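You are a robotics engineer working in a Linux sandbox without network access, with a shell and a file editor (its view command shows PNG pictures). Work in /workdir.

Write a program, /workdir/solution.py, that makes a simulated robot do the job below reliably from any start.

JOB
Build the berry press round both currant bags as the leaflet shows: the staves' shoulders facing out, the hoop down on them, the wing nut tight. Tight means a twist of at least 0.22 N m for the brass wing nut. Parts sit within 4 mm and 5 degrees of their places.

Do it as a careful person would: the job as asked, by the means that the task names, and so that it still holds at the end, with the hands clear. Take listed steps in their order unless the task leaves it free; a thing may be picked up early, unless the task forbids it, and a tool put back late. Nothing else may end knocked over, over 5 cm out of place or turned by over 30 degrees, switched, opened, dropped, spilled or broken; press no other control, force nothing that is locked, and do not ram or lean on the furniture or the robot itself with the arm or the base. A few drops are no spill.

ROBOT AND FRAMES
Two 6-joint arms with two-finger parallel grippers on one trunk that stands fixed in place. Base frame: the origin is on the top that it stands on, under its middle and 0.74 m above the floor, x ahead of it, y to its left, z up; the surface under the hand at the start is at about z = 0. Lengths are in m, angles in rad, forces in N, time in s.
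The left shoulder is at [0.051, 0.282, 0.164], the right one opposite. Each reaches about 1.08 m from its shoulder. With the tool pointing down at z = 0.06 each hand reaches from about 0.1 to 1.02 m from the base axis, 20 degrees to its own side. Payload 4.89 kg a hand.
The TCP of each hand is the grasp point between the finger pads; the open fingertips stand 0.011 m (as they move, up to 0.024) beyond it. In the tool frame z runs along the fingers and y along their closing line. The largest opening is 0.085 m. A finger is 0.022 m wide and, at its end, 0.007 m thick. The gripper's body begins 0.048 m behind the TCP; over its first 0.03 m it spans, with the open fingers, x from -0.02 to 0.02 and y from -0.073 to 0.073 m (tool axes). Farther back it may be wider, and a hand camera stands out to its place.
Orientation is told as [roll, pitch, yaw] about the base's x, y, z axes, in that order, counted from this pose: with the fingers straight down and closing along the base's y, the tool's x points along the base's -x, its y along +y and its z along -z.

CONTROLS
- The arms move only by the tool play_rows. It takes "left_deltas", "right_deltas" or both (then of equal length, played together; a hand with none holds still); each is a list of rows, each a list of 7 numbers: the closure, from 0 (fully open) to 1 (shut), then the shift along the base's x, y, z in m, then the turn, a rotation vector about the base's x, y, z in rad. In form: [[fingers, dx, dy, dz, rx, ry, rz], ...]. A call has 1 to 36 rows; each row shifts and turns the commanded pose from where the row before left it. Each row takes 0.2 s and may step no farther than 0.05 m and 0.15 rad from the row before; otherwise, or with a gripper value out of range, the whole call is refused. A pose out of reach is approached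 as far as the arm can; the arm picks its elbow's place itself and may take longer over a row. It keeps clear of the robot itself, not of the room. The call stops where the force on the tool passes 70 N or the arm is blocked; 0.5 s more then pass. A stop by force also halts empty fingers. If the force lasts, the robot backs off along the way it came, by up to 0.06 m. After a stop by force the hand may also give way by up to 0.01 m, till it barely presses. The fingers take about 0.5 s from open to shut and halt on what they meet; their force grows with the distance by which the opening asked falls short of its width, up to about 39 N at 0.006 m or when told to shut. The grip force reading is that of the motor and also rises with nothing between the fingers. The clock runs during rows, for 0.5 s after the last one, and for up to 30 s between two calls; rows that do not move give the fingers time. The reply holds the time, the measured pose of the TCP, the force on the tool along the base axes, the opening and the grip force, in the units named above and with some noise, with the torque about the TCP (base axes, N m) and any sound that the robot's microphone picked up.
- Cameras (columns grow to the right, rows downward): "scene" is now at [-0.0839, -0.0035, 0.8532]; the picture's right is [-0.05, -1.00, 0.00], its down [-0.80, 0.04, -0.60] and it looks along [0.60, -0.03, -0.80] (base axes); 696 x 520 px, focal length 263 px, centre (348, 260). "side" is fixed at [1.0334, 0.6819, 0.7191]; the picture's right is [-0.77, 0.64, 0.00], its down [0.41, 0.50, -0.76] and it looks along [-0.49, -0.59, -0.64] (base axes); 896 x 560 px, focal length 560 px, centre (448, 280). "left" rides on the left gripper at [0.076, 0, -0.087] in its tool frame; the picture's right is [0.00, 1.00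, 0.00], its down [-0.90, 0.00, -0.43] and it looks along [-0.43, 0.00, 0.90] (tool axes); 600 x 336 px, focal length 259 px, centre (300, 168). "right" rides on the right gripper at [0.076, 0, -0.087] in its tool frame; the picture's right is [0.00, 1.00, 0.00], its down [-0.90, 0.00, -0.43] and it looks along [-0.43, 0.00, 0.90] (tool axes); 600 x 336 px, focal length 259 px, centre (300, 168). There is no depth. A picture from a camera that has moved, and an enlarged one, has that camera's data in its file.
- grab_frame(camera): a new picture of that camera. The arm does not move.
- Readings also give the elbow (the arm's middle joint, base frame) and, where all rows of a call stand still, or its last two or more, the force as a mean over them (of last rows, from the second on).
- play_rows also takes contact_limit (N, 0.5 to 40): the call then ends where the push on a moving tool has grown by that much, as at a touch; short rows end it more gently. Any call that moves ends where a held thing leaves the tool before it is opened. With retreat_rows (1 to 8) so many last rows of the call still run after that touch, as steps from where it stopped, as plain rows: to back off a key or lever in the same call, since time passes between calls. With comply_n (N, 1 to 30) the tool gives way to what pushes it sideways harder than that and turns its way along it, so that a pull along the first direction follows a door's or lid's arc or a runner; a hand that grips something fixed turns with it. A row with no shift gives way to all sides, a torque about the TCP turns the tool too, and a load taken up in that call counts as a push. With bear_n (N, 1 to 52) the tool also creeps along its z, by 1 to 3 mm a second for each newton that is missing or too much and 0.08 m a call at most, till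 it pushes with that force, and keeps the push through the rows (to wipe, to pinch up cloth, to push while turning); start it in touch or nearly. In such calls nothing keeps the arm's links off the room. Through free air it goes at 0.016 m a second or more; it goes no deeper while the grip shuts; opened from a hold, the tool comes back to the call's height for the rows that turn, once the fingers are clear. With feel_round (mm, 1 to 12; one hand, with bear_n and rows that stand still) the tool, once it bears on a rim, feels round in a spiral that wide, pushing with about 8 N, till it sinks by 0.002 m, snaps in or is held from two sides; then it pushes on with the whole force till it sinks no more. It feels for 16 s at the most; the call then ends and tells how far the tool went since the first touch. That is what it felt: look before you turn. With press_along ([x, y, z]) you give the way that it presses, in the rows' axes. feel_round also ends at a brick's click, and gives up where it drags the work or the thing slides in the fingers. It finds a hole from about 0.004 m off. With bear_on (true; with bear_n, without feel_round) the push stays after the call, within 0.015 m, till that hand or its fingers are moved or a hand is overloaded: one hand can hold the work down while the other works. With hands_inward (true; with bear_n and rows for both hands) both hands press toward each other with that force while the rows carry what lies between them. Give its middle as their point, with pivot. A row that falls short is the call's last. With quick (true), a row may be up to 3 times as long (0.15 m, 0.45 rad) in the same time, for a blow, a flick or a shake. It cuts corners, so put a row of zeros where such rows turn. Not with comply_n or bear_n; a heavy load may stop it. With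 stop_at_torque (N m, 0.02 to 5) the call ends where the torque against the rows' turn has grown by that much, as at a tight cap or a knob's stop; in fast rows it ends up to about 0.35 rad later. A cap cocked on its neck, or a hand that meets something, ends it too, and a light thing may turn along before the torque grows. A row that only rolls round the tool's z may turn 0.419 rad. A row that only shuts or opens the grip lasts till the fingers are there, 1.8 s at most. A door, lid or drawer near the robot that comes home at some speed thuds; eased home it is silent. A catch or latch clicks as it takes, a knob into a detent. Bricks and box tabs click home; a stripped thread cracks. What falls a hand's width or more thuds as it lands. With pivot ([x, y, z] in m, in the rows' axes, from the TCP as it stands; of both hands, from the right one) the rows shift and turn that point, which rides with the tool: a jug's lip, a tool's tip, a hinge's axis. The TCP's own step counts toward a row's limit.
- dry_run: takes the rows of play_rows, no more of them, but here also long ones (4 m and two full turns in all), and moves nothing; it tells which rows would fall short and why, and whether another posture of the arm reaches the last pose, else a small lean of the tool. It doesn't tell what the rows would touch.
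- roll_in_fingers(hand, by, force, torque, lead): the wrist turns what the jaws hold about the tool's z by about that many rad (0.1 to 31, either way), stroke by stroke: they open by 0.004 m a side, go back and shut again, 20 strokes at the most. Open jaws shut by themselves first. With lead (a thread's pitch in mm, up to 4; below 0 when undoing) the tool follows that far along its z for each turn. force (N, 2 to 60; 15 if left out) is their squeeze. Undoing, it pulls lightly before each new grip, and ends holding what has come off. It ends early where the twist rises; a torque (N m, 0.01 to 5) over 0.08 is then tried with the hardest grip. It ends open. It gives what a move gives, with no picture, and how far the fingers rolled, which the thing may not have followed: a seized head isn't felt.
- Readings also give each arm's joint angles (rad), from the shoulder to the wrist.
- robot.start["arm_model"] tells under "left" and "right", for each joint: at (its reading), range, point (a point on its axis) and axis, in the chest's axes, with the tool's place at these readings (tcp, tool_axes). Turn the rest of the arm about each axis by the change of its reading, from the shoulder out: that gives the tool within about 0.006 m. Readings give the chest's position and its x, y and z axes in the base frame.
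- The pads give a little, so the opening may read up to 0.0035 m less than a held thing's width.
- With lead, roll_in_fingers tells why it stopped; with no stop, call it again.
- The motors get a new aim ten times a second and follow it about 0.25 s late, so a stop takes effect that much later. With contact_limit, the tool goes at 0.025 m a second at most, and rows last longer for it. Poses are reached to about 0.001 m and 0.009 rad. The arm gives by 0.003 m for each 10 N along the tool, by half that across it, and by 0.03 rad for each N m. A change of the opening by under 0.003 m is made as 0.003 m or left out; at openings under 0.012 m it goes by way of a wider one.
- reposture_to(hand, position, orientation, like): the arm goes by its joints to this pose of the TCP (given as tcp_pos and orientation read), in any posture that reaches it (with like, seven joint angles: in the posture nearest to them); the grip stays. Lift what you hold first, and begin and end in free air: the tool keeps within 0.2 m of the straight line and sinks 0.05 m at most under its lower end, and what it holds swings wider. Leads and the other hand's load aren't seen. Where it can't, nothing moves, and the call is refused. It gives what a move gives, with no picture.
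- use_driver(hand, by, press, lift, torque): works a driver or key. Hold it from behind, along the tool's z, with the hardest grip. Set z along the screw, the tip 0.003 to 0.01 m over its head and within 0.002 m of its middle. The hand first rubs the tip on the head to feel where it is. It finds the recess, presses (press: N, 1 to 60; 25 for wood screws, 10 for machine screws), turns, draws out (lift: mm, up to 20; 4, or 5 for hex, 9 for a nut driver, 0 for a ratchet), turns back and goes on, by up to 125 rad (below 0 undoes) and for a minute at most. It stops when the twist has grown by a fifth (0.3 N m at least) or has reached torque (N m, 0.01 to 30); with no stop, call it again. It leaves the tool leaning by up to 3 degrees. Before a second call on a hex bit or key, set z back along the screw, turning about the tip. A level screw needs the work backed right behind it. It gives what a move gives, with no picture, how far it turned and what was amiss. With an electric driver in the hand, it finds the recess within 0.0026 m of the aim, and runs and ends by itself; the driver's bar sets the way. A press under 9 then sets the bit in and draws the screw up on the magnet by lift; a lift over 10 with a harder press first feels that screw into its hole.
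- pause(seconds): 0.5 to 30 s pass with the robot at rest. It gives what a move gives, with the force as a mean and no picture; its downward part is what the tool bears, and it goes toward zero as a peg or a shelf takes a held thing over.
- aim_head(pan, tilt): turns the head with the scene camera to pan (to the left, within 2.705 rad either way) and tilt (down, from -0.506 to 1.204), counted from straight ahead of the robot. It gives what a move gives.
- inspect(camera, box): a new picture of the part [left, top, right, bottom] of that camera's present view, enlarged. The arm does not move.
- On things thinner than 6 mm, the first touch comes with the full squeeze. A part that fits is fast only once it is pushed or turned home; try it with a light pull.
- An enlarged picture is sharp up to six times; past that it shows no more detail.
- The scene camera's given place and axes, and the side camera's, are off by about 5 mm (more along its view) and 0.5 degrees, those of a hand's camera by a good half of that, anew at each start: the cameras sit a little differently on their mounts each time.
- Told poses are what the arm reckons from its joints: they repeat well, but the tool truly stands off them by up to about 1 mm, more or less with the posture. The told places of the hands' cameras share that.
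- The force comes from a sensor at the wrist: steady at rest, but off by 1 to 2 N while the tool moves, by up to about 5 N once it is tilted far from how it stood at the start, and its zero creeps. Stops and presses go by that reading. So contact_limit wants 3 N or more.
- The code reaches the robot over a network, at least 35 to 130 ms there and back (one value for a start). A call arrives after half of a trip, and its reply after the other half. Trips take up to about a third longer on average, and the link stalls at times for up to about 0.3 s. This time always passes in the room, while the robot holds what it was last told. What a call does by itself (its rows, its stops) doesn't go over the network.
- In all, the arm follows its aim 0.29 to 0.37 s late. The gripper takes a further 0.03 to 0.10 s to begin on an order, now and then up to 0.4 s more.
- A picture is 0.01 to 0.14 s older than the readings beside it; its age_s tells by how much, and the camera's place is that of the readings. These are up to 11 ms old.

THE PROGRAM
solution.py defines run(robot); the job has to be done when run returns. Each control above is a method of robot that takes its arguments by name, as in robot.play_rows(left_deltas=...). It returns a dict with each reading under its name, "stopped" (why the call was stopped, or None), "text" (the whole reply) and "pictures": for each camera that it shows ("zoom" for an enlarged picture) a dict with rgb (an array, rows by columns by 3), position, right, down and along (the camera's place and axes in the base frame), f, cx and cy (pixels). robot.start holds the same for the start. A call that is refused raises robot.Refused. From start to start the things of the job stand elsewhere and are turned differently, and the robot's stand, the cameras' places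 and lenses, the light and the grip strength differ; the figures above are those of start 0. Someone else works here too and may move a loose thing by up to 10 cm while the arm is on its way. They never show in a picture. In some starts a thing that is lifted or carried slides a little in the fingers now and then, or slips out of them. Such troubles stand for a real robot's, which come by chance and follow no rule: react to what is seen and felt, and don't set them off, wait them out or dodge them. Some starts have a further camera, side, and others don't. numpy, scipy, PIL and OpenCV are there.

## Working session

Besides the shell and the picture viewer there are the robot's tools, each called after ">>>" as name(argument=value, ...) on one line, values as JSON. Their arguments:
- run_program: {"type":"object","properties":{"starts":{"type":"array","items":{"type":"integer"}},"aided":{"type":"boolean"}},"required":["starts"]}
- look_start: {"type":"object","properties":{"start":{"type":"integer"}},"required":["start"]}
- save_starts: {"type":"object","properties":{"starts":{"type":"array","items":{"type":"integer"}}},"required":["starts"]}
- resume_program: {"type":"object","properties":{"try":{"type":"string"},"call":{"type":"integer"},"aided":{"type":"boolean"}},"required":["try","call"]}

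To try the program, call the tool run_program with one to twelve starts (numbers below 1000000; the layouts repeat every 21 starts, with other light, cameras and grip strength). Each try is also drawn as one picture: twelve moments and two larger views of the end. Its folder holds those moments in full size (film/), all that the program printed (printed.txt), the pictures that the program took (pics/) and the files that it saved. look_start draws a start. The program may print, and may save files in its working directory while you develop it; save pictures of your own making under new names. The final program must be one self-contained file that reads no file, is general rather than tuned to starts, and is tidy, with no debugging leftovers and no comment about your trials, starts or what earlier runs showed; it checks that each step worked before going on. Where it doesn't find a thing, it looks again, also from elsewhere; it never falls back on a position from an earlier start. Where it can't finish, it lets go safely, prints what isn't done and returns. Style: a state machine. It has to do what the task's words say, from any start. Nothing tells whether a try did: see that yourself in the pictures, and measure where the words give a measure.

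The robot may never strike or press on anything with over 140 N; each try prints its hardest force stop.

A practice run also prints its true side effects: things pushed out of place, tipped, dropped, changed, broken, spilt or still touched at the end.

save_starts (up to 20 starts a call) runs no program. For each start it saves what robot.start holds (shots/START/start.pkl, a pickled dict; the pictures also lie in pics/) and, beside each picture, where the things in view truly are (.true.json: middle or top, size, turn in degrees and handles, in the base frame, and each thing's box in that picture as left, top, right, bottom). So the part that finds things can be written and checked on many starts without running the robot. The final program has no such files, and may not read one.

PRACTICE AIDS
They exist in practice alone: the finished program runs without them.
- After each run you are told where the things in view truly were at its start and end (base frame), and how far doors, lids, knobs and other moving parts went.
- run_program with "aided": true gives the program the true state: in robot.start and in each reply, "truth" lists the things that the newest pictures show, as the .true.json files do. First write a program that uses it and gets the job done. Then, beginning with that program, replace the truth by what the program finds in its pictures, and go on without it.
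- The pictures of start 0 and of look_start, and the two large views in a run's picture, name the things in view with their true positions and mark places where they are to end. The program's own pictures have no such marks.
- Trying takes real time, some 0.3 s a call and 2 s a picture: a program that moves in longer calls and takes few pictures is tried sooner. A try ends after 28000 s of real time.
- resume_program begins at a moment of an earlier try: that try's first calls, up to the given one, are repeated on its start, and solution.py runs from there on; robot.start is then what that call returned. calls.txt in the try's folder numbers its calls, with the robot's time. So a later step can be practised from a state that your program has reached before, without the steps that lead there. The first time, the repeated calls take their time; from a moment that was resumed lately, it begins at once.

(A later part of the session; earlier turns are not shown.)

```bash
cd /workdir && cat src/70_job.py
```

```text
# ---------------------------------------------------------------- the job

class Way:
    """How a part comes down to its place (mm).

    It passes the spindle's tip `aside` of its aim, goes slowly over the last `entry`, and is safe to
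    let go once it is within `caught` of its seat.
    """

    def __init__(self, entry, caught, aim=(0, 0, 0), aside=0):
        self.entry, self.caught, self.aim, self.aside = entry * MM, caught * MM, pose(np.array(aim) * MM), aside * MM


WAYS = {"bag": Way(18, 7, (0, 1.2, 0), 4), "stave": Way(20, 11), "hoop": Way(26, 12), "board": Way(30, 7, (0, 0.5, 0), 4),
        "block": Way(6, 6), "plate": Way(48, 8), "nut": Way(22, 8, (0, 0, 11))}
ONTO_TABLE = Way(6, 100)
FEELERS = layer(circle(2 * MM, 6), 0)

RESTING = np.array([5 * MM, 5 * MM, 0.3 * MM, 0.5 * DEG, 0.5 * DEG, 5 * DEG])
MEASURED = np.array([5 * MM, 5 * MM, MM, 0.5 * DEG, 0.5 * DEG, 5 * DEG])
FIRM = np.array([MM, 1.5 * MM, MM, 2 * DEG, 0.7 * DEG, 3 * DEG])
SLID = np.array([2 * MM, MM, 2 * MM, 2 * DEG, 5 * DEG, 2 * DEG])

STROKE = 2.9
HUB_FLATS = np.array([-36, 0, 36, 144, 180, 216]) * DEG
SNUG, TIGHT = 0.25, 0.37
MOST_TRANSFERS, MOST_STROKES, MOST_SETBACKS = 80, 40, 10


class Job(Workplace):
    """The state machine. Each state does one thing and returns the next state."""

    def __init__(self, robot):
        super().__init__(robot)
        self.transfer = self.way_back = self.leaflet_home = self.trouble = None
        self.transfers = self.strokes = self.setbacks = self.refuges = 0
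        self.leaflet_aside, self.idle_twist, self.tight = 0.0, 0.0, False

    def run(self, state):
        while state:
            try:
                state = state()
            except Exception as trouble:
                note("!!", type(trouble).__name__, trouble, level=0)  # dev
                if not isinstance(trouble, (Setback, Stuck)): note(traceback.format_exc(), level=0)  # dev
                self.setbacks += 1
                if self.trouble is None and (isinstance(trouble, Stuck) or self.setbacks > MOST_SETBACKS):
                    self.trouble, self.setbacks = trouble, MOST_SETBACKS
                state = self.recover if self.setbacks <= MOST_SETBACKS + 5 else self.report

    # ------------------------------------------------------------ getting ready

    def begin(self):
        for arm in (self.left, self.right):
            if arm.pose[2, 3] < 0.4:
                arm.move(shifted(arm.pose, UP * (0.4 - arm.pose[2, 3])))
        return self.make_room

    def make_room(self):
        """Slides the leaflet between the shoulders, where the upper arms pass it on both sides, or off a part beside it."""
        self.find_leaflet()
        frame, working = self.leaflet.frame, self.arm
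        if self.leaflet_home is None:
            self.leaflet_home = frame[:3, 3]
        corners = carry(frame, [[-0.115, y, 0.215] for y in (-0.21, 0.21)])
        sideways = (self.leaflet_aside - corners[:, 1].mean()) / frame[1, 1] * frame[:3, 1]
        self.slide_leaflet(frame[:3, 3] + sideways + X_AXIS * max(0.14 - corners[:, 0].min() - sideways[0], 0))
        self.arm = working
        return self.survey

    def survey(self):
        """Looks over the table, first on the side where the work was, and again from elsewhere if parts are missing."""
        for _ in range(2):
            self.rounds += bool(self.mats)
            for arm in (self.arm, self.arm.other):
                self.arm, views = arm, self.survey_views(arm)
                self.find_base(views)
                if arm.mount is UNKNOWN_MOUNT:
                    self.calibrate_camera(arm, views)
                self.audit(views)
                self.take_stock(arm, views)
                if not any(self.missing(name) for name in KINDS):
                    return self.choose
        return self.choose

    # ------------------------------------------------------------ planning a step

    def choose(self):
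        """Takes the next step of the leaflet and picks a part, an arm and a grasp for it."""
        checkpoint(self)  # dev
        name = next((name for name in KINDS if self.open_slots(name)), None)
        if self.tight or self.trouble:
            return self.tidy
        if name is None:
            return self.return_to_nut
        self.transfers += 1
        if self.transfers > MOST_TRANSFERS:
            raise Stuck(f"the {name} does not go to its place")
        parts = sorted((part for part in self.loose if part.kind.name == name),
                       key=lambda part: (tilt_of(part.frame) > 40 * DEG, np.linalg.norm(part.middle - self.base.middle)))
        if not parts:
            raise Setback(f"no {name} is in sight")
        strays = [part for part in self.loose if np.linalg.norm((part.middle - self.base.frame[:3, 3])[:2]) < 0.11]
        blockers = sorted((part for part in nearby(self.loose, parts[0].middle, 0.1) if part not in parts),
                          key=lambda part: np.linalg.norm(part.middle - parts[0].middle))
        toppled = [part for part in parts if tilt_of(part.frame) > 25 * DEG]
        fit_in, shift = self.plan_fitting, self.plan_shifting
        urgent = [([part for part in strays if part in parts], fit_in), (strays, shift)]
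        for stage in (urgent, [(parts, fit_in), (parts, shift), (toppled, self.plan_passing), (blockers, shift)]):
            for give, (candidates, plan), rank in itertools.product((0.0, BOLD), stage, (0, 1)):
                if self.pick_best(candidates, plan, rank, give):
                    note("==", self.part.kind.name, self.transfer.slot, self.arm.name, self.part.middle, "merit", self.transfer.merit, self.transfer.pick_slack / MM, self.transfer.place_slack / MM, "give", give, "t", self.arm.reply["clock"])  # dev
                    return self.approach
        middle = parts[0].middle
        if not self.leaflet_aside and LEAFLET.distance(carry(inverse(self.leaflet.frame), middle)) < 0.1:
            self.arm = self.left if middle[1] > 0 else self.right
            self.leaflet_aside = -0.09 * self.arm.side
            return self.make_room
        raise Setback(f"no {name} can be reached")

    def pick_best(self, parts, plan, rank, give):
        """Plans for each part with its nearer (rank 0) or its farther arm, and keeps the best plan."""
        options = []
        for part in parts:
            nearer = self.left if part.middle[1] + 0.1 * self.arm.side > self.base.frame[1, 3] else self.right
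            arm = nearer.other if rank else nearer
            transfer = plan(arm, part, give)
            if transfer:
                options.append((transfer.merit / (1 + len(part.failed_grasps)), arm, part, transfer))
                if options[-1][0] > 0.6:
                    break
        if options:
            _, self.arm, self.part, self.transfer = max(options, key=first)
        return bool(options)

    def plan_fitting(self, arm, part, give):
        """A transfer into the press, the far places first. A tight way in serves where there is no free one."""
        kind, grasps, things = part.kind, FITTING[part.kind.name], self.things(but=part)
        aims = {slot: self.base.frame @ PLACES[kind.name][slot] @ WAYS[kind.name].aim for slot in self.open_slots(kind.name)}
        slots = sorted(aims, key=lambda slot: arm.side * carry(aims[slot], kind.shape.middle)[1])
        picks = pick_rating(arm, part, grasps, Ground(things, give))
        for ground, some in itertools.product((Ground(things), Ground(things, BOLD)), (slots[:2], slots[2:])):
            goals = [(slot, aims[slot] @ pose(axes=twin)) for slot in some for twin in kind.twins]
            transfer = best_transfer(arm, part, grasps, goals, ground, picks)
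            if transfer:
                return transfer
        return None

    def plan_shifting(self, arm, part, give):
        """A transfer to a free spot. A part that was set down there before has to end more upright."""
        grasps, things = SHIFTING[part.kind.name], self.things(but=part)
        picks = pick_rating(arm, part, grasps, Ground(things, give))
        return set_down(arm, part, grasps, picks, things, np.round(part.frame[2, 2]) + (0.5 if part.parked else -0.5))

    def plan_passing(self, arm, part, give):
        """A transfer to the other hand, for a part that one hand cannot stand upright."""
        grasps, things = SHIFTING[part.kind.name], self.things(but=part)
        return pass_on(arm, part, grasps, pick_rating(arm, part, grasps, Ground(things, give)), things)

    # ------------------------------------------------------------ looking closely

    def confirm(self, views, reach):
        """Measures the part in close views. The newest one has to show it there by itself."""
        part = self.part
        score, frame = follow_part(views, part, self.parts(), reach, RESTING if len(views) < 2 else MEASURED)
        newest = edge_score(views[-1:], part.shape, frame, neighbours(part, self.parts()))
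        note("  seen", score, "newest", newest, (carry(frame, part.shape.middle) - part.middle) / MM, apart(frame, part.frame)[1] / DEG, "tilt", tilt_of(frame) / DEG, "z", carry(frame, part.shape.corners)[:, 2].min() / MM)  # dev
        if score < STILL_THERE or newest < 0.33:
            show("lost", views[-1], [part], self.parts())  # dev
            self.forget(part)
            raise Setback(f"the {part.kind.name} is not where it was")
        part.frame = by_seam(views, frame, neighbours(part, self.parts())) if part.shape is BAG else frame

    def look_at_part(self):
        return self.arm.close_view(self.part.shape, self.part.frame)

    def look_at_base(self):
        view = self.arm.close_view(BASE, self.base.frame)
        if not any(self.refit_base([view], reach * MM) for reach in (5, 15)):
            show("nobase", view, [self.base], self.parts())  # dev
            raise Setback("the press's base is not where it was")
        show("base", view, [self.base, *self.built.values(), self.part])  # dev

    def look_in_hand(self):
        """Measures how the part sits in the fingers. Tells whether it could be made out."""
        tool, shape = self.arm.pose, self.part.shape
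        expected = tool @ self.held
        views = [self.arm.close_view(shape, expected)]

        def fitted(guess, give, doubt):
            frame = fit(views, shape, guess, reaches=(3, 2, 1.5, 1, 0.7), give=give, axes=tool[:3, :3])
            shift, angle = apart(frame @ inverse(self.held) @ PADS, tool @ PADS)
            return edge_score(views, shape, frame) - doubt * (1 + shift / (20 * MM) + angle / (30 * DEG)), frame

        swung = [tool @ PADS @ pose(axes=rot_y(swing * DEG) @ rot_x(lean * DEG)) @ inverse(PADS) @ self.held
                 for swing in range(-30, 31, 3) for lean in range(-4, 5, 2)]
        shifts = square_grid(16.5 * MM, 1.5 * MM, tool[:3, [0, 2]])
        slid = sorted((slide(views, shape, frame, shifts, 0.8 * MM) for frame in swung), key=first, reverse=True)
        options = [fitted(expected, FIRM, 0), *(fitted(frame, SLID, 0.05) for _, frame in slid[:6])]
        score, self.part.frame = max(options, key=first)
        change = inverse(PADS) @ inverse(tool) @ self.part.frame @ inverse(self.held) @ PADS  # dev
        note("  in hand", options[0][0], max(o[0] for o in options[1:]), change[:3, 3] / MM, turn_vector(change[:3, :3]) / DEG, self.arm.width / MM)  # dev
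        show("held", views[0], [self.part])  # dev
        self.held = inverse(tool) @ self.part.frame
        return score > 0.28

    def accept(self):
        """Counts the part as built in if it sits in an open place. A part placed just once has to sit closer."""
        part = self.part
        share = 0.75 if part.placings < 2 else 1
        for slot in self.open_slots(part.kind.name):
            distance, angle = self.misfit(part, slot)
            if distance < 10 * MM: note("  misfit", distance / MM, angle / DEG)  # dev
            if distance < share * 4 * MM and angle < share * 5 * DEG and part.kind.name != "nut":
                self.forget(part)
                self.built[part.kind.name, slot], self.setbacks = part, 0
                return True
        return False

    # ------------------------------------------------------------ moving a part

    def approach(self):
        """Comes over the part and looks at it from two places."""
        arm, part, transfer = self.arm, self.part, self.transfer
        self.clear_away(arm)
        planned, tool = part.frame, part.frame @ transfer.grasp.frame
        arm.set_width(transfer.grasp.width + transfer.pick_slack)
        ready = shifted(tool, APPROACH * way_out(tool))
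        asides = [shifted(ready, way * 0.05 * tool[:3, 1]) for way in (1, -1)]
        if not any(self.try_to_go(arm, self.raised(arm, aside, 0.07)) for aside in asides):
            self.go(arm, self.raised(arm, ready, 0.07))
        views = [self.look_at_part()]
        self.confirm(views, 8 * MM)
        if apart(part.frame, planned)[0] > 3 * MM or apart(part.frame, planned)[1] > 10 * DEG:
            return self.choose
        self.go(arm, self.raised(arm, ready))
        if arm.move(ready, 0.1, contact_limit=8):
            raise Setback("the hand met something on its way down")
        views.append(self.look_at_part())
        self.confirm(views, 3 * MM)
        show("approach", views[-1], [part], self.parts())  # dev
        if self.accept() or apart(part.frame, planned)[0] > 3 * MM or apart(part.frame, planned)[1] > 3 * DEG:
            self.rise()
            return self.choose
        return self.grip

    def grip(self):
        arm, part, grasp = self.arm, self.part, self.transfer.grasp
        tool = part.frame @ grasp.frame
        arm.move(shifted(tool, APPROACH * way_out(tool)), 0.05)
        if arm.creep(tool, 4 * MM, 6) and apart(arm.pose, tool)[0] > 3 * MM:
            raise Setback(f"the fingers met something at the {part.kind.name}")
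        arm.set_width(0)
        note("  gripped", (arm.width - grasp.width) / MM, arm.squeeze, arm.force)  # dev
        if abs(arm.width - grasp.width + MM) > 3.5 * MM:
            raise Setback(f"the fingers did not close on the {part.kind.name}")
        held = inverse(arm.pose) @ part.frame
        held[1, 3] = inverse(grasp.frame)[1, 3]
        if arm.creep(shifted(arm.pose, 0.02 * UP), 4 * MM, 20):
            raise Setback(f"the {part.kind.name} did not come up")
        self.held, self.refuges = held, 0
        self.way_back = Transfer(grasp, 0, part.frame, self.transfer.pick_slack, 0)
        return self.bring

    def bring(self):
        """Carries the part over its goal and measures both there."""
        arm, part, transfer = self.arm, self.part, self.transfer
        if part.kind.name == "nut" and transfer.slot is not None:
            transfer.goal = transfer.goal @ pose(axes=rot_z(STROKE - roll_of(arm.side, transfer.goal @ inverse(self.held))))
        tool = transfer.goal @ inverse(self.held)
        self.go(arm, self.raised(arm, tool))
        made_out = self.look_in_hand()
        if transfer.slot is None:
            return self.hand_over if transfer.onward else self.lower
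        shift, angle = apart(transfer.goal @ inverse(self.held), tool)
        if made_out and (shift > 2.5 * MM or angle > 2 * DEG):
            grasp = Grasp(inverse(self.held), transfer.grasp.width)
            (made_out,), (transfer.place_slack,) = rated(arm, transfer.goal, [grasp], self.ground(BOLD), SLACKS[1:])
        if not made_out:
            raise Setback(f"the {part.kind.name} has slid in the fingers")
        within = inverse(self.base.frame) @ transfer.goal
        self.look_at_base()
        transfer.goal = self.base.frame @ within
        return self.lower

    def hand_over(self):
        """The other hand comes straight in and takes the part, and the first one draws back."""
        giver, taker, grasp = self.arm, self.arm.other, self.transfer.onward
        tool = self.part.frame @ grasp.frame
        gap = hand_gap(Grasp(inverse(self.held), self.transfer.grasp.width), grasp)
        note("  handover gap", gap / MM, giver.pose[:3, 2], tool[:3, 2])  # dev
        if gap < HANDS_APART - 5 * MM:
            raise Setback(f"the {self.part.kind.name} has slid in the fingers")
        taker.set_width(grasp.width + SLACKS[0])
        self.go(taker, tool @ DRAWN_BACK)
        taker.move(between(taker.pose, tool, 0.5), 0.1)
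        show("meet", taker.close_view(self.part.shape, self.part.frame), [self.part])  # dev
        met = taker.creep(tool, 5 * MM, 6) and apart(taker.pose, tool)[0] > 4 * MM
        if not met:
            taker.set_width(0)
        note("  taken", met, apart(taker.pose, tool)[0] / MM, (taker.width - grasp.width) / MM, taker.force, giver.width / MM)  # dev
        taken = not met and abs(taker.width - grasp.width + MM) < 3.5 * MM
        leaving, width = (giver, self.transfer.grasp.width) if taken else (taker, grasp.width)
        if taken:
            self.arm, self.held = taker, inverse(taker.pose) @ self.part.frame
            self.transfer = self.way_back = Transfer(grasp, 0, self.way_back.goal, SLACKS[0], 0)
        leaving.set_width(width + SLACKS[0])
        leaving.creep(leaving.pose @ DRAWN_BACK, 5 * MM, 8)
        if not taken:
            raise Setback(f"the {taker.name} hand did not get the {self.part.kind.name}")
        return self.put_aside

    def sink(self, seat):
        """Goes straight down, touch by touch, while the part still sinks. Gives the tool's height over `seat`."""
        arm = self.arm
        for limit in (6, 8, 10):
            before = arm.pose[2, 3]
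            stopped = arm.creep(shifted(arm.pose, UP * (seat - 4 * MM - before)), 1.2 * MM, limit)
            self.check_grip()
            if not stopped or arm.pose[2, 3] - seat < 2 * MM or before - arm.pose[2, 3] < 0.5 * MM:
                break
        return arm.pose[2, 3] - seat

    def holding(self):
        return self.held is not None and self.arm.width > self.transfer.grasp.width / 2

    def check_grip(self):
        if not self.holding():
            raise Setback(f"the {self.part.kind.name} slipped out of the fingers")

    def lower(self):
        """Lowers the part by touch. Where it lands on a rim, it tries a ring of spots round its aim."""
        arm, part, transfer = self.arm, self.part, self.transfer
        way = ONTO_TABLE if transfer.slot is None else WAYS[part.kind.name]
        tool = transfer.goal @ inverse(self.held)
        arm.move(shifted(self.raised(arm, tool, way.entry), way.aside * transfer.goal[:3, 1]), 0.05)
        arm.creep(shifted(tool, way.entry * UP), 5 * MM, 8)
        gap = self.sink(tool[2, 3])
        note("  lowered", (arm.pose - tool)[:3, 3] / MM, arm.force, arm.torque, bool(arm.reply["stopped"]))  # dev
        for feeler in FEELERS if transfer.tries else ():
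            if gap > way.caught:
                arm.move(shifted(arm.pose, 3 * MM * UP), 0.05)
                arm.move(shifted(tool, feeler + (gap + 3 * MM) * UP), 0.05)
                gap = self.sink(tool[2, 3])
                note("  felt", (arm.pose - tool)[:3, 3] / MM, arm.force, arm.torque)  # dev
        if gap <= way.caught:
            return self.start_thread if way is WAYS["nut"] else self.release
        transfer.tries += 1
        if transfer.tries > 1:
            raise Setback(f"the {part.kind.name} does not go down")
        self.rise()
        return self.bring

    def rise(self):
        """Goes straight up till the hand and its load are clear."""
        arm = self.arm
        if arm.creep(self.raised(arm, arm.pose, 0.01), 5 * MM, 15):
            raise Setback("the hand caught on its way up")

    def release(self):
        arm, part, transfer = self.arm, self.part, self.transfer
        part.frame = pose([*(arm.pose @ self.held)[:2, 3], transfer.goal[2, 3]], transfer.goal[:3, :3])
        part.placings += transfer.slot is not None
        part.parked = transfer.slot is None and transfer is not self.way_back
        self.held = None
        arm.set_width(transfer.grasp.width + transfer.place_slack)
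        if arm.creep(shifted(arm.pose, APPROACH * way_out(arm.pose)), 5 * MM, 8):
            raise Setback("the hand caught on its way up")
        return self.check

    def check(self):
        """Looks from two places whether the part stays where it was put."""
        arm = self.arm
        views = [self.look_at_part()]
        asides = [shifted(arm.pose, way * 0.04 * arm.pose[:3, 1]) for way in (1, -1, 0)]
        arm.move(self.raised(arm, arm.pose))
        any(self.try_to_go(arm, self.raised(arm, aside, 0.03)) for aside in asides)
        if self.transfer.slot is not None:
            self.look_at_base()
        views.append(self.look_at_part())
        self.confirm(views, 5 * MM)
        show("put", views[-1], [self.part], self.parts())  # dev
        self.accept()
        if self.leaflet_aside:
            self.leaflet_aside = 0.0
            return self.make_room
        return self.choose

    # ------------------------------------------------------------ the wing nut

    def start_thread(self):
        """Turns the nut on the thread's first turn, then pulls lightly to feel that the thread has it."""
        checkpoint(self, "nut")  # dev
        arm = self.arm
        arm.roll_to(-STROKE, 0.25, bear_n=4)
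        self.check_grip()
        if arm.creep(shifted(arm.pose, 5 * MM * UP), 0.5 * MM, 7):
            self.check_grip()
            self.forget(self.part)
            self.built["nut", 0] = self.part
            return self.wind_back
        self.transfer.tries += 1
        if self.transfer.tries > 3:
            raise Setback("the nut does not take the thread")
        self.rise()
        return self.bring

    def on_hub(self):
        """The tool's pose on two flats of the nut's hub, clear of its wings, that leaves the longest stroke."""
        arm, square = self.arm, self.part.frame @ FITTING["nut"][0].frame
        rolls = wrap(roll_of(arm.side, square) + HUB_FLATS)
        return rolled(arm.side, square[:3, 3], -UP, rolls[rolls < STROKE].max())

    def leave_nut(self):
        arm = self.arm
        self.part.frame, self.held = arm.pose @ self.held, None
        arm.set_width(0.046)
        arm.move(shifted(arm.pose, 0.04 * UP))

    def wind_back(self):
        """Lets go of the nut and passes back over its wings."""
        self.leave_nut()
        self.arm.roll_to(roll_of(self.arm.side, self.on_hub()), 0.4)
        return self.take_nut

    def return_to_nut(self):
        self.part = self.built["nut", 0]
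        self.clear_away(self.arm)
        self.go(self.arm, shifted(self.on_hub(), 0.04 * UP))
        self.arm.set_width(0.046)
        return self.take_nut

    def take_nut(self):
        arm, nut = self.arm, self.part
        views = [self.look_at_part()]
        nut.frame = max((slide(views, NUT, nut.frame @ pose(axes=rot_z(angle * DEG)), square_grid(3 * MM, MM), 0.8 * MM)
                         for angle in range(-90, 90, 3)), key=first)[1]
        self.confirm(views, 2 * MM)
        show("nut", views[0], [nut], self.parts())  # dev
        tool = self.on_hub()
        arm.move(shifted(tool, 0.04 * UP), 0.05)
        self.idle_twist = arm.torque[2]
        if arm.creep(tool, 5 * MM, 8):
            raise Setback("the fingers met the nut")
        arm.set_width(0)
        if abs(arm.width - FITTING["nut"][0].width) > 3.5 * MM:
            raise Setback("the fingers did not close on the nut's hub")
        self.held = inverse(arm.pose) @ nut.frame
        return self.turn_nut

    def over_seat(self):
        return (self.arm.pose @ self.held)[2, 3] - PLACES["nut"][0][2, 3]

    def turn_nut(self):
        """One stroke, slower near the seat, till the nut is snug."""
        arm = self.arm
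        self.strokes += 1
        if self.strokes > MOST_STROKES:
            raise Stuck("the nut does not come tight")
        for _ in range(3):
            stopped = arm.roll_to(-STROKE, 0.165 if self.over_seat() < 3.5 * MM else 0.35, bear_n=3, stop_at_torque=SNUG)
            note("  stroke", self.strokes, (arm.pose @ self.held)[:3, 3] / MM, arm.roll, arm.force, arm.torque, arm.width / MM, bool(stopped))  # dev
            if stopped and self.over_seat() < 4 * MM:
                checkpoint(self, "tight")  # dev
                return self.tighten
            if arm.roll < 0.1 - STROKE:
                break
        return self.wind_back

    def tighten(self):
        """Turns the nut in short steps till it resists twice in a row with well over the torque asked for.

        It does not linger, since a held twist can work the parts under the nut out of their places.
        """
        arm, twists = self.arm, [0.0]
        for _ in range(12):
            if arm.roll < 0.03 - STROKE:
                break
            arm.roll_to(max(arm.roll - 0.1, -STROKE), 0.11)
            twists = [twists[-1], arm.torque[2] - self.idle_twist]
            note("  twist", arm.roll, twists[-1], self.over_seat() / MM, arm.width / MM, arm.reply["clock"])  # dev
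            if min(twists) > SNUG and np.mean(twists) > TIGHT:
                return self.inspect
            if max(twists) < 0.06:
                return self.turn_nut
        return self.wind_back

    def inspect(self):
        """Lets go of the tight nut and looks whether the plate and the blocks have kept their places."""
        arm = self.arm
        self.leave_nut()
        self.tight = True
        above = self.base.frame[:3, 3] + 0.14 * UP
        views = [arm.close_view(HOOP, self.built["hoop", 0].frame) for x, y, swing in ROUND_BASE[1:3]
                 if self.try_to_go(arm, looking(above + [x, arm.side * y, 0.25], above, arm.side * swing))]
        self.refit_base(views)
        for (name, slot), part in self.built.items():
            if name in ("hoop", "board", "block", "plate"):
                score, part.frame = follow_part(views, part, self.parts(), 2.5 * MM, RESTING)
                distance, angle = self.misfit(part, slot)
                note("  final", name, slot, score, distance / MM, angle / DEG, level=0)  # dev
                if score > FOUND and (distance > 4 * MM or angle > 5 * DEG):
                    self.trouble = Stuck(f"the {name} has left its place under the nut")
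        show("final", views[-1], list(self.built.values()))  # dev
        return self.tidy

    # ------------------------------------------------------------ after a setback, and at the end

    def recover(self):
        """Puts down what the hand holds, or frees the empty hand, so that the job can look round again."""
        arm = self.arm
        if self.part is not None:
            self.part.failed_grasps.append(self.transfer.grasp)
        if self.holding() and self.part in self.loose:
            self.refuges += 1
            return self.put_aside if self.refuges < 4 else self.let_go
        if self.held is not None:
            self.forget(self.part)
            self.held = None
        if arm.squeeze > 10:
            arm.set_width(arm.width + 8 * MM)
        if arm.pose[2, 3] < 0.3:
            arm.creep(self.raised(arm, arm.pose, 0.04), 5 * MM, 15)
        return self.tidy if self.trouble or self.tight else self.make_room

    def put_aside(self):
        """Takes the part in the hand to a free spot on the table, or else back to where it was."""
        arm, part = self.arm, self.part
        self.clear_away(arm)
        self.rise()
        part.frame = arm.pose @ self.held
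        grasp = Grasp(inverse(self.held), self.transfer.grasp.width)
        spot = self.refuges != 2 and set_down(arm, part, [grasp], IN_HAND, self.things(but=part))
        self.transfer = spot or self.way_back
        return self.bring

    def let_go(self):
        """Sets the part down on whatever is under it."""
        arm = self.arm
        arm.creep(shifted(arm.pose, UP * (0.02 - arm.pose[2, 3])), 4 * MM, 5)
        self.forget(self.part)
        self.held = None
        return self.recover

    def tidy(self):
        """Takes the hands away and slides the leaflet back to where it stood."""
        self.stand_by()
        self.find_leaflet()
        self.slide_leaflet(self.leaflet_home)
        return self.report

    def report(self):
        undone = [f"fitting the {name}" for name in KINDS if self.open_slots(name)] + ["tightening the nut"] * (not self.tight)
        if undone or self.trouble:
            print(f"Not done: {', '.join(undone) or 'the last check'} ({self.trouble}).")
        else:
            print("The press is built and its nut is tight.")


def run(robot):
    job, state = start(robot)  # dev
    job.run(state)  # dev
    job = Job(robot)  # final
    job.run(job.begin)  # final
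```

```bash
cd /workdir && cat src/60_plan.py src/20_parts.py
```

```text
# ---------------------------------------------------------------- grasps (mm, in each part's frame)

STEEPEST = 62 * DEG
APPROACH = 30 * MM


class Grasp:
    """The tool's pose on a part, the width between the pads, and how well it holds (1 at best)."""

    def __init__(self, frame, width, worth=1.0):
        self.frame, self.width, self.worth = frame, width, worth


def pinches(tip, closing, approach, width, worth):
    """The two grasps, one for each side that the camera can be on, with the fingertips round `tip`."""
    tcp = np.array(tip) * MM - fingertip(width * MM) * approach
    return [Grasp(pose(tcp, np.column_stack([np.cross(way, approach), way, approach])), width * MM, worth)
            for way in (closing, -closing)]


def from_above(spots, floor, closing, width, leans):
    """Grasps round each (x, y, worth) that reach down to `floor` and lean about the closing line."""
    grasps = []
    for (x, y, worth), lean in itertools.product(spots, leans):
        approach = turn(closing * lean * DEG) @ -UP
        tip = np.array([x, y, floor + 11 * abs(np.sin(lean * DEG))]) + 5 * approach * [1, 1, 0]
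        grasps += pinches(tip, closing, approach, width, worth - abs(lean) / 150)
    return grasps


def all_round(middles, closing, width, bites):
    """Grasps from every side, with the fingertips by each bite beyond a middle."""
    start = np.roll(closing, 1)
    return [grasp for middle, bite, angle in itertools.product(middles, bites, range(0, 360, 15))
            for approach in [turn(closing * angle * DEG) @ start]
            for grasp in pinches(middle + bite * approach, closing, approach, width, 1 - (max(bites) - bite) / 40)]


def in_sight(grasps):
    """Prefers the grasps whose camera looks at a tall part from the side."""
    return [Grasp(grasp.frame, grasp.width, grasp.worth * (1 if grasp.frame[2, 0] < 0 else 0.6)) for grasp in grasps]


def facing_in(grasps):
    """The grasps whose camera is on the side of the part's middle, where the fingers don't hide it."""
    return [grasp for grasp in grasps if grasp.frame[:2, 0] @ grasp.frame[:2, 3] < 0]


def both_signs(values):
    return sorted({sign * value for value in values for sign in (1, -1)})


LEANS = both_signs((0, 10, 15, 20, 25, 30, 35))
FITTING = {
    "bag": [grasp for floor in (42, 52) for grasp in from_above(
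        [(x, 28.3, 1.7 - abs(x) / 50 - floor / 150) for x in both_signs((20, 22, 25))], floor, Y_AXIS, 42, LEANS)],
    "stave": in_sight(from_above([(-3, y, 1 - abs(y) / 30) for y in (-4, 0, 4)], 76, X_AXIS, 12, LEANS)),
    "hoop": facing_in(from_above([(88, 0, 1), (-88, 0, 1)], 1, Y_AXIS, 14, LEANS)),
    "board": from_above([(x, 28, 1 - abs(x) / 100) for x in both_signs((0, 6, 12, 18, 24))], 14, Y_AXIS, 14, LEANS),
    "block": from_above([(x, 0, 1.2 - abs(x) / 100) for x in both_signs((20, 23, 27, 31))], 5, Y_AXIS, 24, LEANS),
    "plate": [grasp for yaw in range(0, 180, 36) for grasp in from_above([(0, 0, 1)], 7.5, rot_z(yaw * DEG)[1], 31, [0])],
    "nut": from_above([(0, 0, 1)], 4, Y_AXIS, 31, [0])}
SHIFTING = {
    "bag": all_round([(x, 29, 35) for x in (-15, 0, 15)], Y_AXIS, 43.6, (-18, -8)) + all_round([(0, 28, 35)], UP, 70, (0, 8)),
    "stave": (all_round([(0, 0, 38), (0, 0, 50), (0, 0, 62), (-3, 0, 76)], Y_AXIS, 30, (-3, 0, 4, 8))
              + all_round([(0, 0, 38), (0, 0, 50), (0, 0, 60)], X_AXIS, 18, (0, 5, 10))),
    "hoop": FITTING["hoop"] + [grasp for yaw in range(30, 360, 20) for spot in [rot_z(yaw * DEG)[0]]
                               for grasp in from_above([(*73.8 * spot[:2], 0.8)], 2, spot, 4, [0])],
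    "board": (all_round([(x, 28, 20) for x in (-25, 0, 25)], Y_AXIS, 14, (0, 5)) + all_round([(0, 28, 14)], UP, 28, (0, 6))
              + all_round([(0, 31.9, 6)], Y_AXIS, 47.8, (0, 4))
              + all_round([(-30, 14, 6), (0, 14, 6), (30, 14, 6), (-18, 45, 6), (0, 48, 6), (18, 45, 6)], UP, 12, (0, 4))),
    "block": [grasp for closing in (Y_AXIS, UP) for grasp in all_round([(x, 0, 12) for x in (-25, 0, 25)], closing, 24, (0, 6))],
    "plate": (all_round([(0, 0, 12)], Y_AXIS, 32, (0, 4)) + all_round([(x, 0, 3) for x in (-28, 0, 28)], Y_AXIS, 35.6, (-2, 1))
              + all_round([(-32, 0, 3), (32, 0, 3)], UP, 6, (0, 4))),
    "nut": (all_round([(0, 0, 11)], Y_AXIS, 31, (-2, 2, 7)) + all_round([(0, 0, 11)], UP, 22, (0, 6))
            + all_round([(-33, 0, 20), (33, 0, 20)], Y_AXIS, 6.4, (0, 6)))}


# ---------------------------------------------------------------- choosing a grasp

SLACKS = np.array([16, 10, 6, 3]) * MM
IN_HAND = np.ones(1), np.zeros(1)


def way_out(tool):
    """The most upward direction in which the open fingers slide off what is between them."""
    return unit(UP - tool[2, 1] * tool[:3, 1])


def tools_at(frame, grasps):
    return frame @ np.array([grasp.frame for grasp in grasps])


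def hand_room(ground, tools, grasps, slacks):
    """For each tool pose, how freely the hand opens and leaves (0: not at all, 1: easily), and the opening's best slack."""
    merit, slack = np.zeros(len(grasps)), np.zeros(len(grasps))
    widths = np.array([grasp.width for grasp in grasps])
    backed = np.array([shifted(tool, APPROACH * way_out(tool)) for tool in tools])
    for width in np.unique(widths):
        index = np.flatnonzero(widths == width)
        closed = ground.clearance(spread(tools[index], hand_points(width)))
        index, closed = index[closed > 0], closed[closed > 0]
        for extra in slacks:
            opening = min(width + extra, WIDEST)
            room = np.min([closed, *(ground.clearance(spread(frames[index], hand_points(opening))) for frames in (tools, backed))], 0)
            value = np.minimum(room, opening / 2 - width / 2) + 0.1 * room
            better = (room > 0) & (value > merit[index])
            merit[index[better]], slack[index[better]] = value[better], extra
    return np.sqrt(np.minimum(merit / (6 * MM), 1.3)), slack


def rated(arm, frame, grasps, ground, slacks=SLACKS):
    """How well each grasp suits a part at a pose (0: not at all), and by how much more to open for it."""
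    merit, slack = np.zeros(len(grasps)), np.zeros(len(grasps))
    tools = tools_at(frame, grasps)
    index = np.flatnonzero((-tools[:, 2, 2] > np.cos(STEEPEST)) & (np.abs(tools[:, 2, 1]) < 0.83))
    for lift in (0, 0.05, 0.11):
        if len(index):
            lifted = np.array([shifted(tool, lift * UP) for tool in tools[index]])
            index = index[arm_room(arm, lifted, ground, arm.other.parking) > 0]
    if len(index):
        merit[index], slack[index] = hand_room(ground, tools[index], [grasps[k] for k in index], slacks)
    return merit, slack


def pick_rating(arm, part, grasps, ground):
    """Rates grasps where a part is now. Those near one that has failed on it count less."""
    merit, slack = rated(arm, part.frame, grasps, ground)
    for k in np.flatnonzero(merit):
        alike = sum(np.dot(apart(grasps[k].frame, failed.frame), (1 / 0.02, 1 / 0.6)) < 1 for failed in part.failed_grasps)
        merit[k] *= grasps[k].worth * 0.5 ** alike
    return merit, slack


def slides_off(shape, frame, grasp, slack):
    """Whether the open hand comes onto the part without touching it."""
    tool = frame @ grasp.frame
    points = hand_points(grasp.width + max(slack, 6 * MM))
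    points = carry(inverse(frame), np.vstack([carry(shifted(tool, share * APPROACH * way_out(tool)), points) for share in (0, 0.4, 1)]))
    near = points[np.linalg.norm(points - shape.middle, axis=1) < shape.radius + 2 * MM]
    return not len(near) or shape.distance(near).min() > 1.2 * MM


class Transfer:
    """A grasp that takes a part from where it is to a goal.

    `slot` is its place in the press. Without one the goal is a spot on the table, or a meeting
    in the air where the other hand takes the part with the grasp `onward`.
    """

    def __init__(self, grasp, pick_slack, goal, place_slack, merit, slot=None, onward=None):
        self.grasp, self.pick_slack, self.goal, self.place_slack = grasp, pick_slack, goal, place_slack
        self.merit, self.slot, self.onward, self.tries = merit, slot, onward, 0


def best_transfer(arm, part, grasps, goals, ground, picks):
    """The best transfer of a part to one of the goals, given as (slot, pose), or None."""
    pick, pick_slack = picks
    index = np.flatnonzero(pick)
    options = []
    for slot, goal in goals if len(index) else ():
        place, place_slack = rated(arm, goal, [grasps[k] for k in index], ground, SLACKS[1:])
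        options += [Transfer(grasps[k], pick_slack[k], goal, slack, pick[k] * merit * (0.3 if ground.give else 1), slot)
                    for k, merit, slack in zip(index, place, place_slack) if merit > 0]
    for option in sorted(options, key=lambda option: -option.merit):
        if ((not option.pick_slack or slides_off(part.shape, part.frame, option.grasp, option.pick_slack))
                and slides_off(part.shape, option.goal, option.grasp, option.place_slack)):
            return option
    return None


def standing(shape, axes):
    """The pose of a shape that rests on the origin."""
    return pose(-axes @ shape.middle * [1, 1, 0] - UP * (shape.corners @ axes[2]).min(), axes)


def free_poses(arm, ground, shape, rest, count=6):
    """For the level spots on the arm's side of the press with the most room round them, the poses that fit there."""
    middle = next(thing.frame[1, 3] for thing in ground.things if thing.shape is BASE)
    spots = np.array([(x, middle + arm.side * y, 0) for x in np.arange(0.36, 0.62, 0.015) for y in np.arange(0.12, 0.52, 0.015)])
    spots[:, 2] = ground.heights(spots)
    frames, fits = [standing(shape, rot_z(yaw * DEG) @ rest) for yaw in range(0, 360, 30)], []
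    for frame in frames:
        under = spots[:, None] + thinned(carry(frame, shape.skin) * [1, 1, 0], 4 * MM)
        rise = ground.heights(under, MARGINS[-1]).max(1) - MARGINS[-1] - ground.heights(under).min(1)
        fits.append((rise < MM) & (spots[:, 2] < 10 * MM))
    crowd = sum(np.maximum(ground.heights(spots[:, None] + layer(circle(reach, 48), 0), MARGINS[-1]) - 0.03, 0).mean(1) / reach
                for reach in (0.04, 0.07, 0.1, 0.14))
    cost = crowd + 0.3 * np.linalg.norm(spots[:, :2] - [0.52, middle + 0.3 * arm.side], axis=1) - 0.2 * np.mean(fits, axis=0)
    chosen = []
    for k in np.argsort(cost):
        if len(chosen) < count and any(fit[k] for fit in fits) and all(np.linalg.norm(spots[k] - spots[j]) > 0.05 for j in chosen):
            chosen.append(k)
    return [[shifted(frame, spots[k]) for frame, fit in zip(frames, fits) if fit[k]] for k in chosen]


def suit(grasps, rest):
    """Which grasps can set a part down on a rest."""
    tools = tools_at(pose(axes=rest), grasps)
    return (-tools[:, 2, 2] > np.cos(STEEPEST)) & (np.abs(tools[:, 2, 1]) < 0.2)


def onward_grasps(kind, rest):
    """The grasps that take a part on from a rest: into the press if it is upright, else to a more upright rest."""
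    if rest[2, 2] > 0.9:
        return FITTING[kind.name]
    grasps = SHIFTING[kind.name]
    useful = np.any([suit(grasps, other) for other in kind.rests if other[2, 2] > rest[2, 2] + 0.5], axis=0)
    return list(itertools.compress(grasps, useful & suit(grasps, rest)))


def set_down(arm, part, grasps, picks, things, lowest=-2):
    """A transfer to a free spot that leaves the part as upright as it can, and easy to take on from there, or None.

    Only rests that are more upright than `lowest` count (1: upright, 0: on a side, -1: upside down).
    """
    ground = Ground(things)
    for rest in sorted(part.kind.rests, key=lambda rest: -rest[2, 2]):
        merit, onward = picks[0] * suit(grasps, rest) * (rest[2, 2] > lowest), onward_grasps(part.kind, rest)
        merit[np.argsort(-merit)[40:]] = 0
        for goals in free_poses(arm, ground, part.shape, rest) if merit.any() and onward else ():
            promises = [rated(arm, goal, onward, ground)[0].max() for goal in goals]
            goals = [(None, goal) for goal, promise in zip(goals, promises) if promise > 0.7 * max(promises)]
            transfer = best_transfer(arm, part, grasps, goals, ground, (merit, picks[1]))
            if transfer:
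                return transfer
    return None


# ---------------------------------------------------------------- passing a part from hand to hand

DRAWN_BACK = pose([0, 0, -0.15])
HANDS_APART = 14 * MM
MEETINGS = np.array([pose(spot, axes) for spot in itertools.product((0.45, 0.55), (-0.15, 0, 0.15), (0.28, 0.36))
                     for axes in Rotation.random(400, random_state=0).as_matrix()])


@functools.lru_cache(maxsize=None)
def hand_models(width):
    """A hand that holds a width, as a search tree, and the points that it sweeps as it opens and draws back."""
    swept = [hand_points(width + slack) - back * UP for slack, back in ((0, 0), (SLACKS[0], 0), (SLACKS[0], 0.03))]
    return cKDTree(hand_points(width)), thinned(np.vstack(swept), 6 * MM)


def hand_gap(one, other):
    """The least gap between two hands while a part passes from one's grasp to the other's."""
    return min(hand_models(a.width)[0].query(carry(inverse(a.frame) @ b.frame, hand_models(b.width)[1]),
                                             distance_upper_bound=0.03)[0].min() for a, b in ((one, other), (other, one)))


def meeting(arm, hold, take, ground):
    """A pose of the part at which both arms reach their grasps and can draw back from them, or None."""
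    sides = [(arm, MEETINGS @ hold.frame), (arm.other, MEETINGS @ take.frame)]
    reached = np.all([posture(each.side, frames, -0.2)[0] for each, tools in sides for frames in (tools, tools @ DRAWN_BACK)], 0)
    awkward = np.maximum(sides[0][1][:, 2, 2], sides[1][1][:, 2, 2]) + MEETINGS[:, 2, 3]
    for k in sorted(np.flatnonzero(reached), key=awkward.__getitem__)[:150]:
        if all(arm_room(each, tools[k:k + 1] @ DRAWN_BACK, ground, others[k])[0] > 10 * MM
               and ground.depth(spread(np.array([tools[k], tools[k] @ DRAWN_BACK]), hand_points(WIDEST)), TRAVEL_MARGIN).max() < -0.02
               for (each, tools), (_, others) in (sides, sides[::-1])):
            return MEETINGS[k]
    return None


def pass_on(arm, part, grasps, picks, things):
    """A transfer to a meeting with the other hand, which takes the part so that it can stand it upright, or None."""
    def free_to_pass(grasp, frame, slack):
        head_on = pose(axes=DOWN) @ inverse(grasp.frame)
        return slides_off(part.shape, frame, grasp, slack) and slides_off(part.shape, head_on, grasp, SLACKS[0])

    holds = [k for k in np.flatnonzero(picks[0]) if free_to_pass(grasps[k], part.frame, picks[1][k])]
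    if not holds:
        return None
    ground, takes = Ground(things), FITTING[part.kind.name] + SHIFTING[part.kind.name]
    takes = [grasp for grasp in itertools.compress(takes, suit(takes, UPRIGHT)) if free_to_pass(grasp, np.eye(4), SLACKS[1])]
    spots = [goals[k] for goals in free_poses(arm.other, ground, part.shape, UPRIGHT, 1) for k in (0, len(goals) // 2)]
    worths = np.max([np.zeros(len(takes)), *(rated(arm.other, spot, takes, ground, SLACKS[1:2])[0] for spot in spots)], axis=0)
    pairs = [(picks[0][k] * worth * take.worth * (1 - take.frame[2, 2]) / 2, k, take)
             for k in holds for take, worth in zip(takes, worths) if worth > 0 and take.frame[:3, 2] @ grasps[k].frame[:3, 2] < 0.4]
    free = (pair for pair in sorted(pairs, key=first, reverse=True)[:2000] if hand_gap(grasps[pair[1]], pair[2]) > HANDS_APART)
    for merit, k, take in itertools.islice(free, 20):
        goal = meeting(arm, grasps[k], take, ground)
        if goal is not None:
            return Transfer(grasps[k], picks[1][k], goal, SLACKS[0], merit, onward=take)
    return None


# ---------------------------------------------------------------- the parts (mm, each on its own foot)

def decagon(apothem):
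    return circle(apothem / np.cos(18 * DEG), 10, 18 * DEG)


def ring(inner, outer, z0, z1, pieces):
    ends = [(circle(inner, pieces)[[k - 1, k]], circle(outer, pieces)[[k - 1, k]]) for k in range(pieces)]
    return [prism(np.vstack(pair), z0, z1) for pair in ends]


SPINDLE = np.vstack([prism(circle(7, 16), 41, 195), layer(circle(5, 16), 197)])
SPOUT = box(-12, 12, -128, -107, 28, 40.4)
BASE = Shape(
    [SPINDLE],
    rims=[layer(circle(108, 64), 40.4), layer(circle(104, 64), 40.4), layer(decagon(80.4), 46.4), layer(decagon(53.9), 46.4),
          *(turned(layer(rectangle(57.7, 76.2, -15.2, 15.2), 46.4), k * 36 * DEG) for k in range(10))],
    plain=[prism(circle(108), 0, 40.4), prism(decagon(80.4), 31, 46.4), SPOUT], skin=12)
RIB_AND_SPOUT = Shape([box(-53, 53, -5, 5, 31, 41), SPOUT], plain=[SPINDLE], skin=12)

STAVE = Shape([np.vstack([layer(rectangle(-7, 7, -13, 13), 0), box(-9, 9, -15, 15, 2, 74)]),
               np.vstack([box(-9, 3, -15, 15, 74, 91), layer(rectangle(-7.3, 0.2, -14, 14), 96)])], spacing=2)
BAG = Shape([np.vstack([layer(half_round(48.4, 7.8, 11), 0), prism(half_round(50.9, 7.2, 11), 12, 54),
                        layer(half_round(49.5, 8.35, 11), 67)])], plain=[prism(half_round(44, 13, 11), 60, 69)], skin=4)
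SEAM = np.array([(x, 27.5, 68) for x in np.arange(-25, 25, 0.25)]) * MM
BOARD = Shape([prism(half_round(55.8, 8, 15), 0, 11.9), box(-39.7, 39.7, 21.1, 34.8, 11.9, 27.7)])
BLOCK = Shape([box(-44.8, 44.8, -11.8, 11.8, 0, 23.8)])
PLATE = Shape([box(-42.7, 42.7, -17.8, 17.8, 0, 6), prism(circle(16, 20), 6, 18)], rims=[layer(circle(7.5, 16), 18)], spacing=2)
WING = slab([(13, 3.5), (30.2, 6.8), (43.6, 16.8), (43.6, 27.4), (36.4, 32), (13, 20.6)], -3.2, 3.2)
NUT = Shape([prism(circle(16, 20), 0, 22), WING, turned(WING, np.pi)], rims=[layer(circle(7.3, 16), 22)], spacing=2)
EAR = box(74.5, 96.4, -7, 7, 1.2, 14.8)
HOOP = Shape([*ring(72.3, 75.3, 0, 16, 32), EAR, turned(EAR, np.pi)], spacing=4)

LEAFLET = Shape([slab([(0, 0), (-143, 267.5), (-145, 266.5), (-2, 0)], -210, 210), box(-195, -2, -210, 210, 0, 1.5)],
                spacing=8, skin=8)
BEHIND = Shape([box(-200, -175, -900, 900, 100, 280), box(-90, -40, -20, 20, 100, 850)], spacing=500, skin=15)
MAT = box(-135, 135, -145, 145, 0, 8)
RACK = Shape([MAT, *(box(x - 2.8, x + 2.8, -135, 135, 8, 20) for x in (-123, -97.3, -57.7, -32.2))], spacing=6, skin=20)
TRAY = Shape([MAT, *(turned(box(60, 82, -5, 5, 8, 16), k * np.pi / 2) + [-52, -62, 0] for k in range(4))], spacing=6, skin=20)


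# ---------------------------------------------------------------- the hand (mm, in the tool's frame)

WIDEST = 85.3 * MM


def fingertip(width):
    """How far the fingertips stand beyond the TCP at an opening (m)."""
    return np.sqrt(0.0571 ** 2 - (width / 2 - 0.0049) ** 2) - 0.032


@functools.lru_cache(maxsize=None)
def fingers(width_mm):
    gap, tip = width_mm / 2, fingertip(width_mm * MM) / MM
    elbow = [(58 + width_mm / 6, -62 - width_mm / 4), (58 + width_mm / 6, -76 - width_mm / 4)]
    across = [(11, [(gap, tip), (gap + 7, tip), (gap + 7, tip - 37.5), (gap, tip - 37.5)]),
              (7.5, [(gap + 7, tip - 6.5), (gap + 14, tip - 6.5), (gap + 14, tip - 40), (gap + 7, tip - 40)]),
              (14, [(gap + 3, tip - 37), (gap + 32, tip - 37), *elbow, (gap + 3, tip - 52)]),
              (19.5, [(gap + 2, tip - 38), (gap + 14, tip - 38), (20, -84), (6, -84)])]
    bodies = [slab(profile, -half, half)[:, [1, 0, 2]] for half, profile in across]
    return Shape([*bodies, *(body * [1, -1, 1] for body in bodies)], spacing=50, skin=4)


PALM = Shape([np.vstack([layer(rectangle(-20, 20, -22, 22), -48), box(-33, 33, -43, 43, -101, -78)]),
              prism(circle(40, 12), -165, -101), box(-57, -30, -20, 20, -123, -82),
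              box(64, 99, -14, 14, -117, -81), box(30, 90, -14, 14, -140, -108)], spacing=50, skin=9)
PADS = pose([0, 0, 0.012])
LENS = np.array([0.076, 0.0, -0.087])
SIGHT = unit(np.array([-0.431, 0.0, 0.902]))
```

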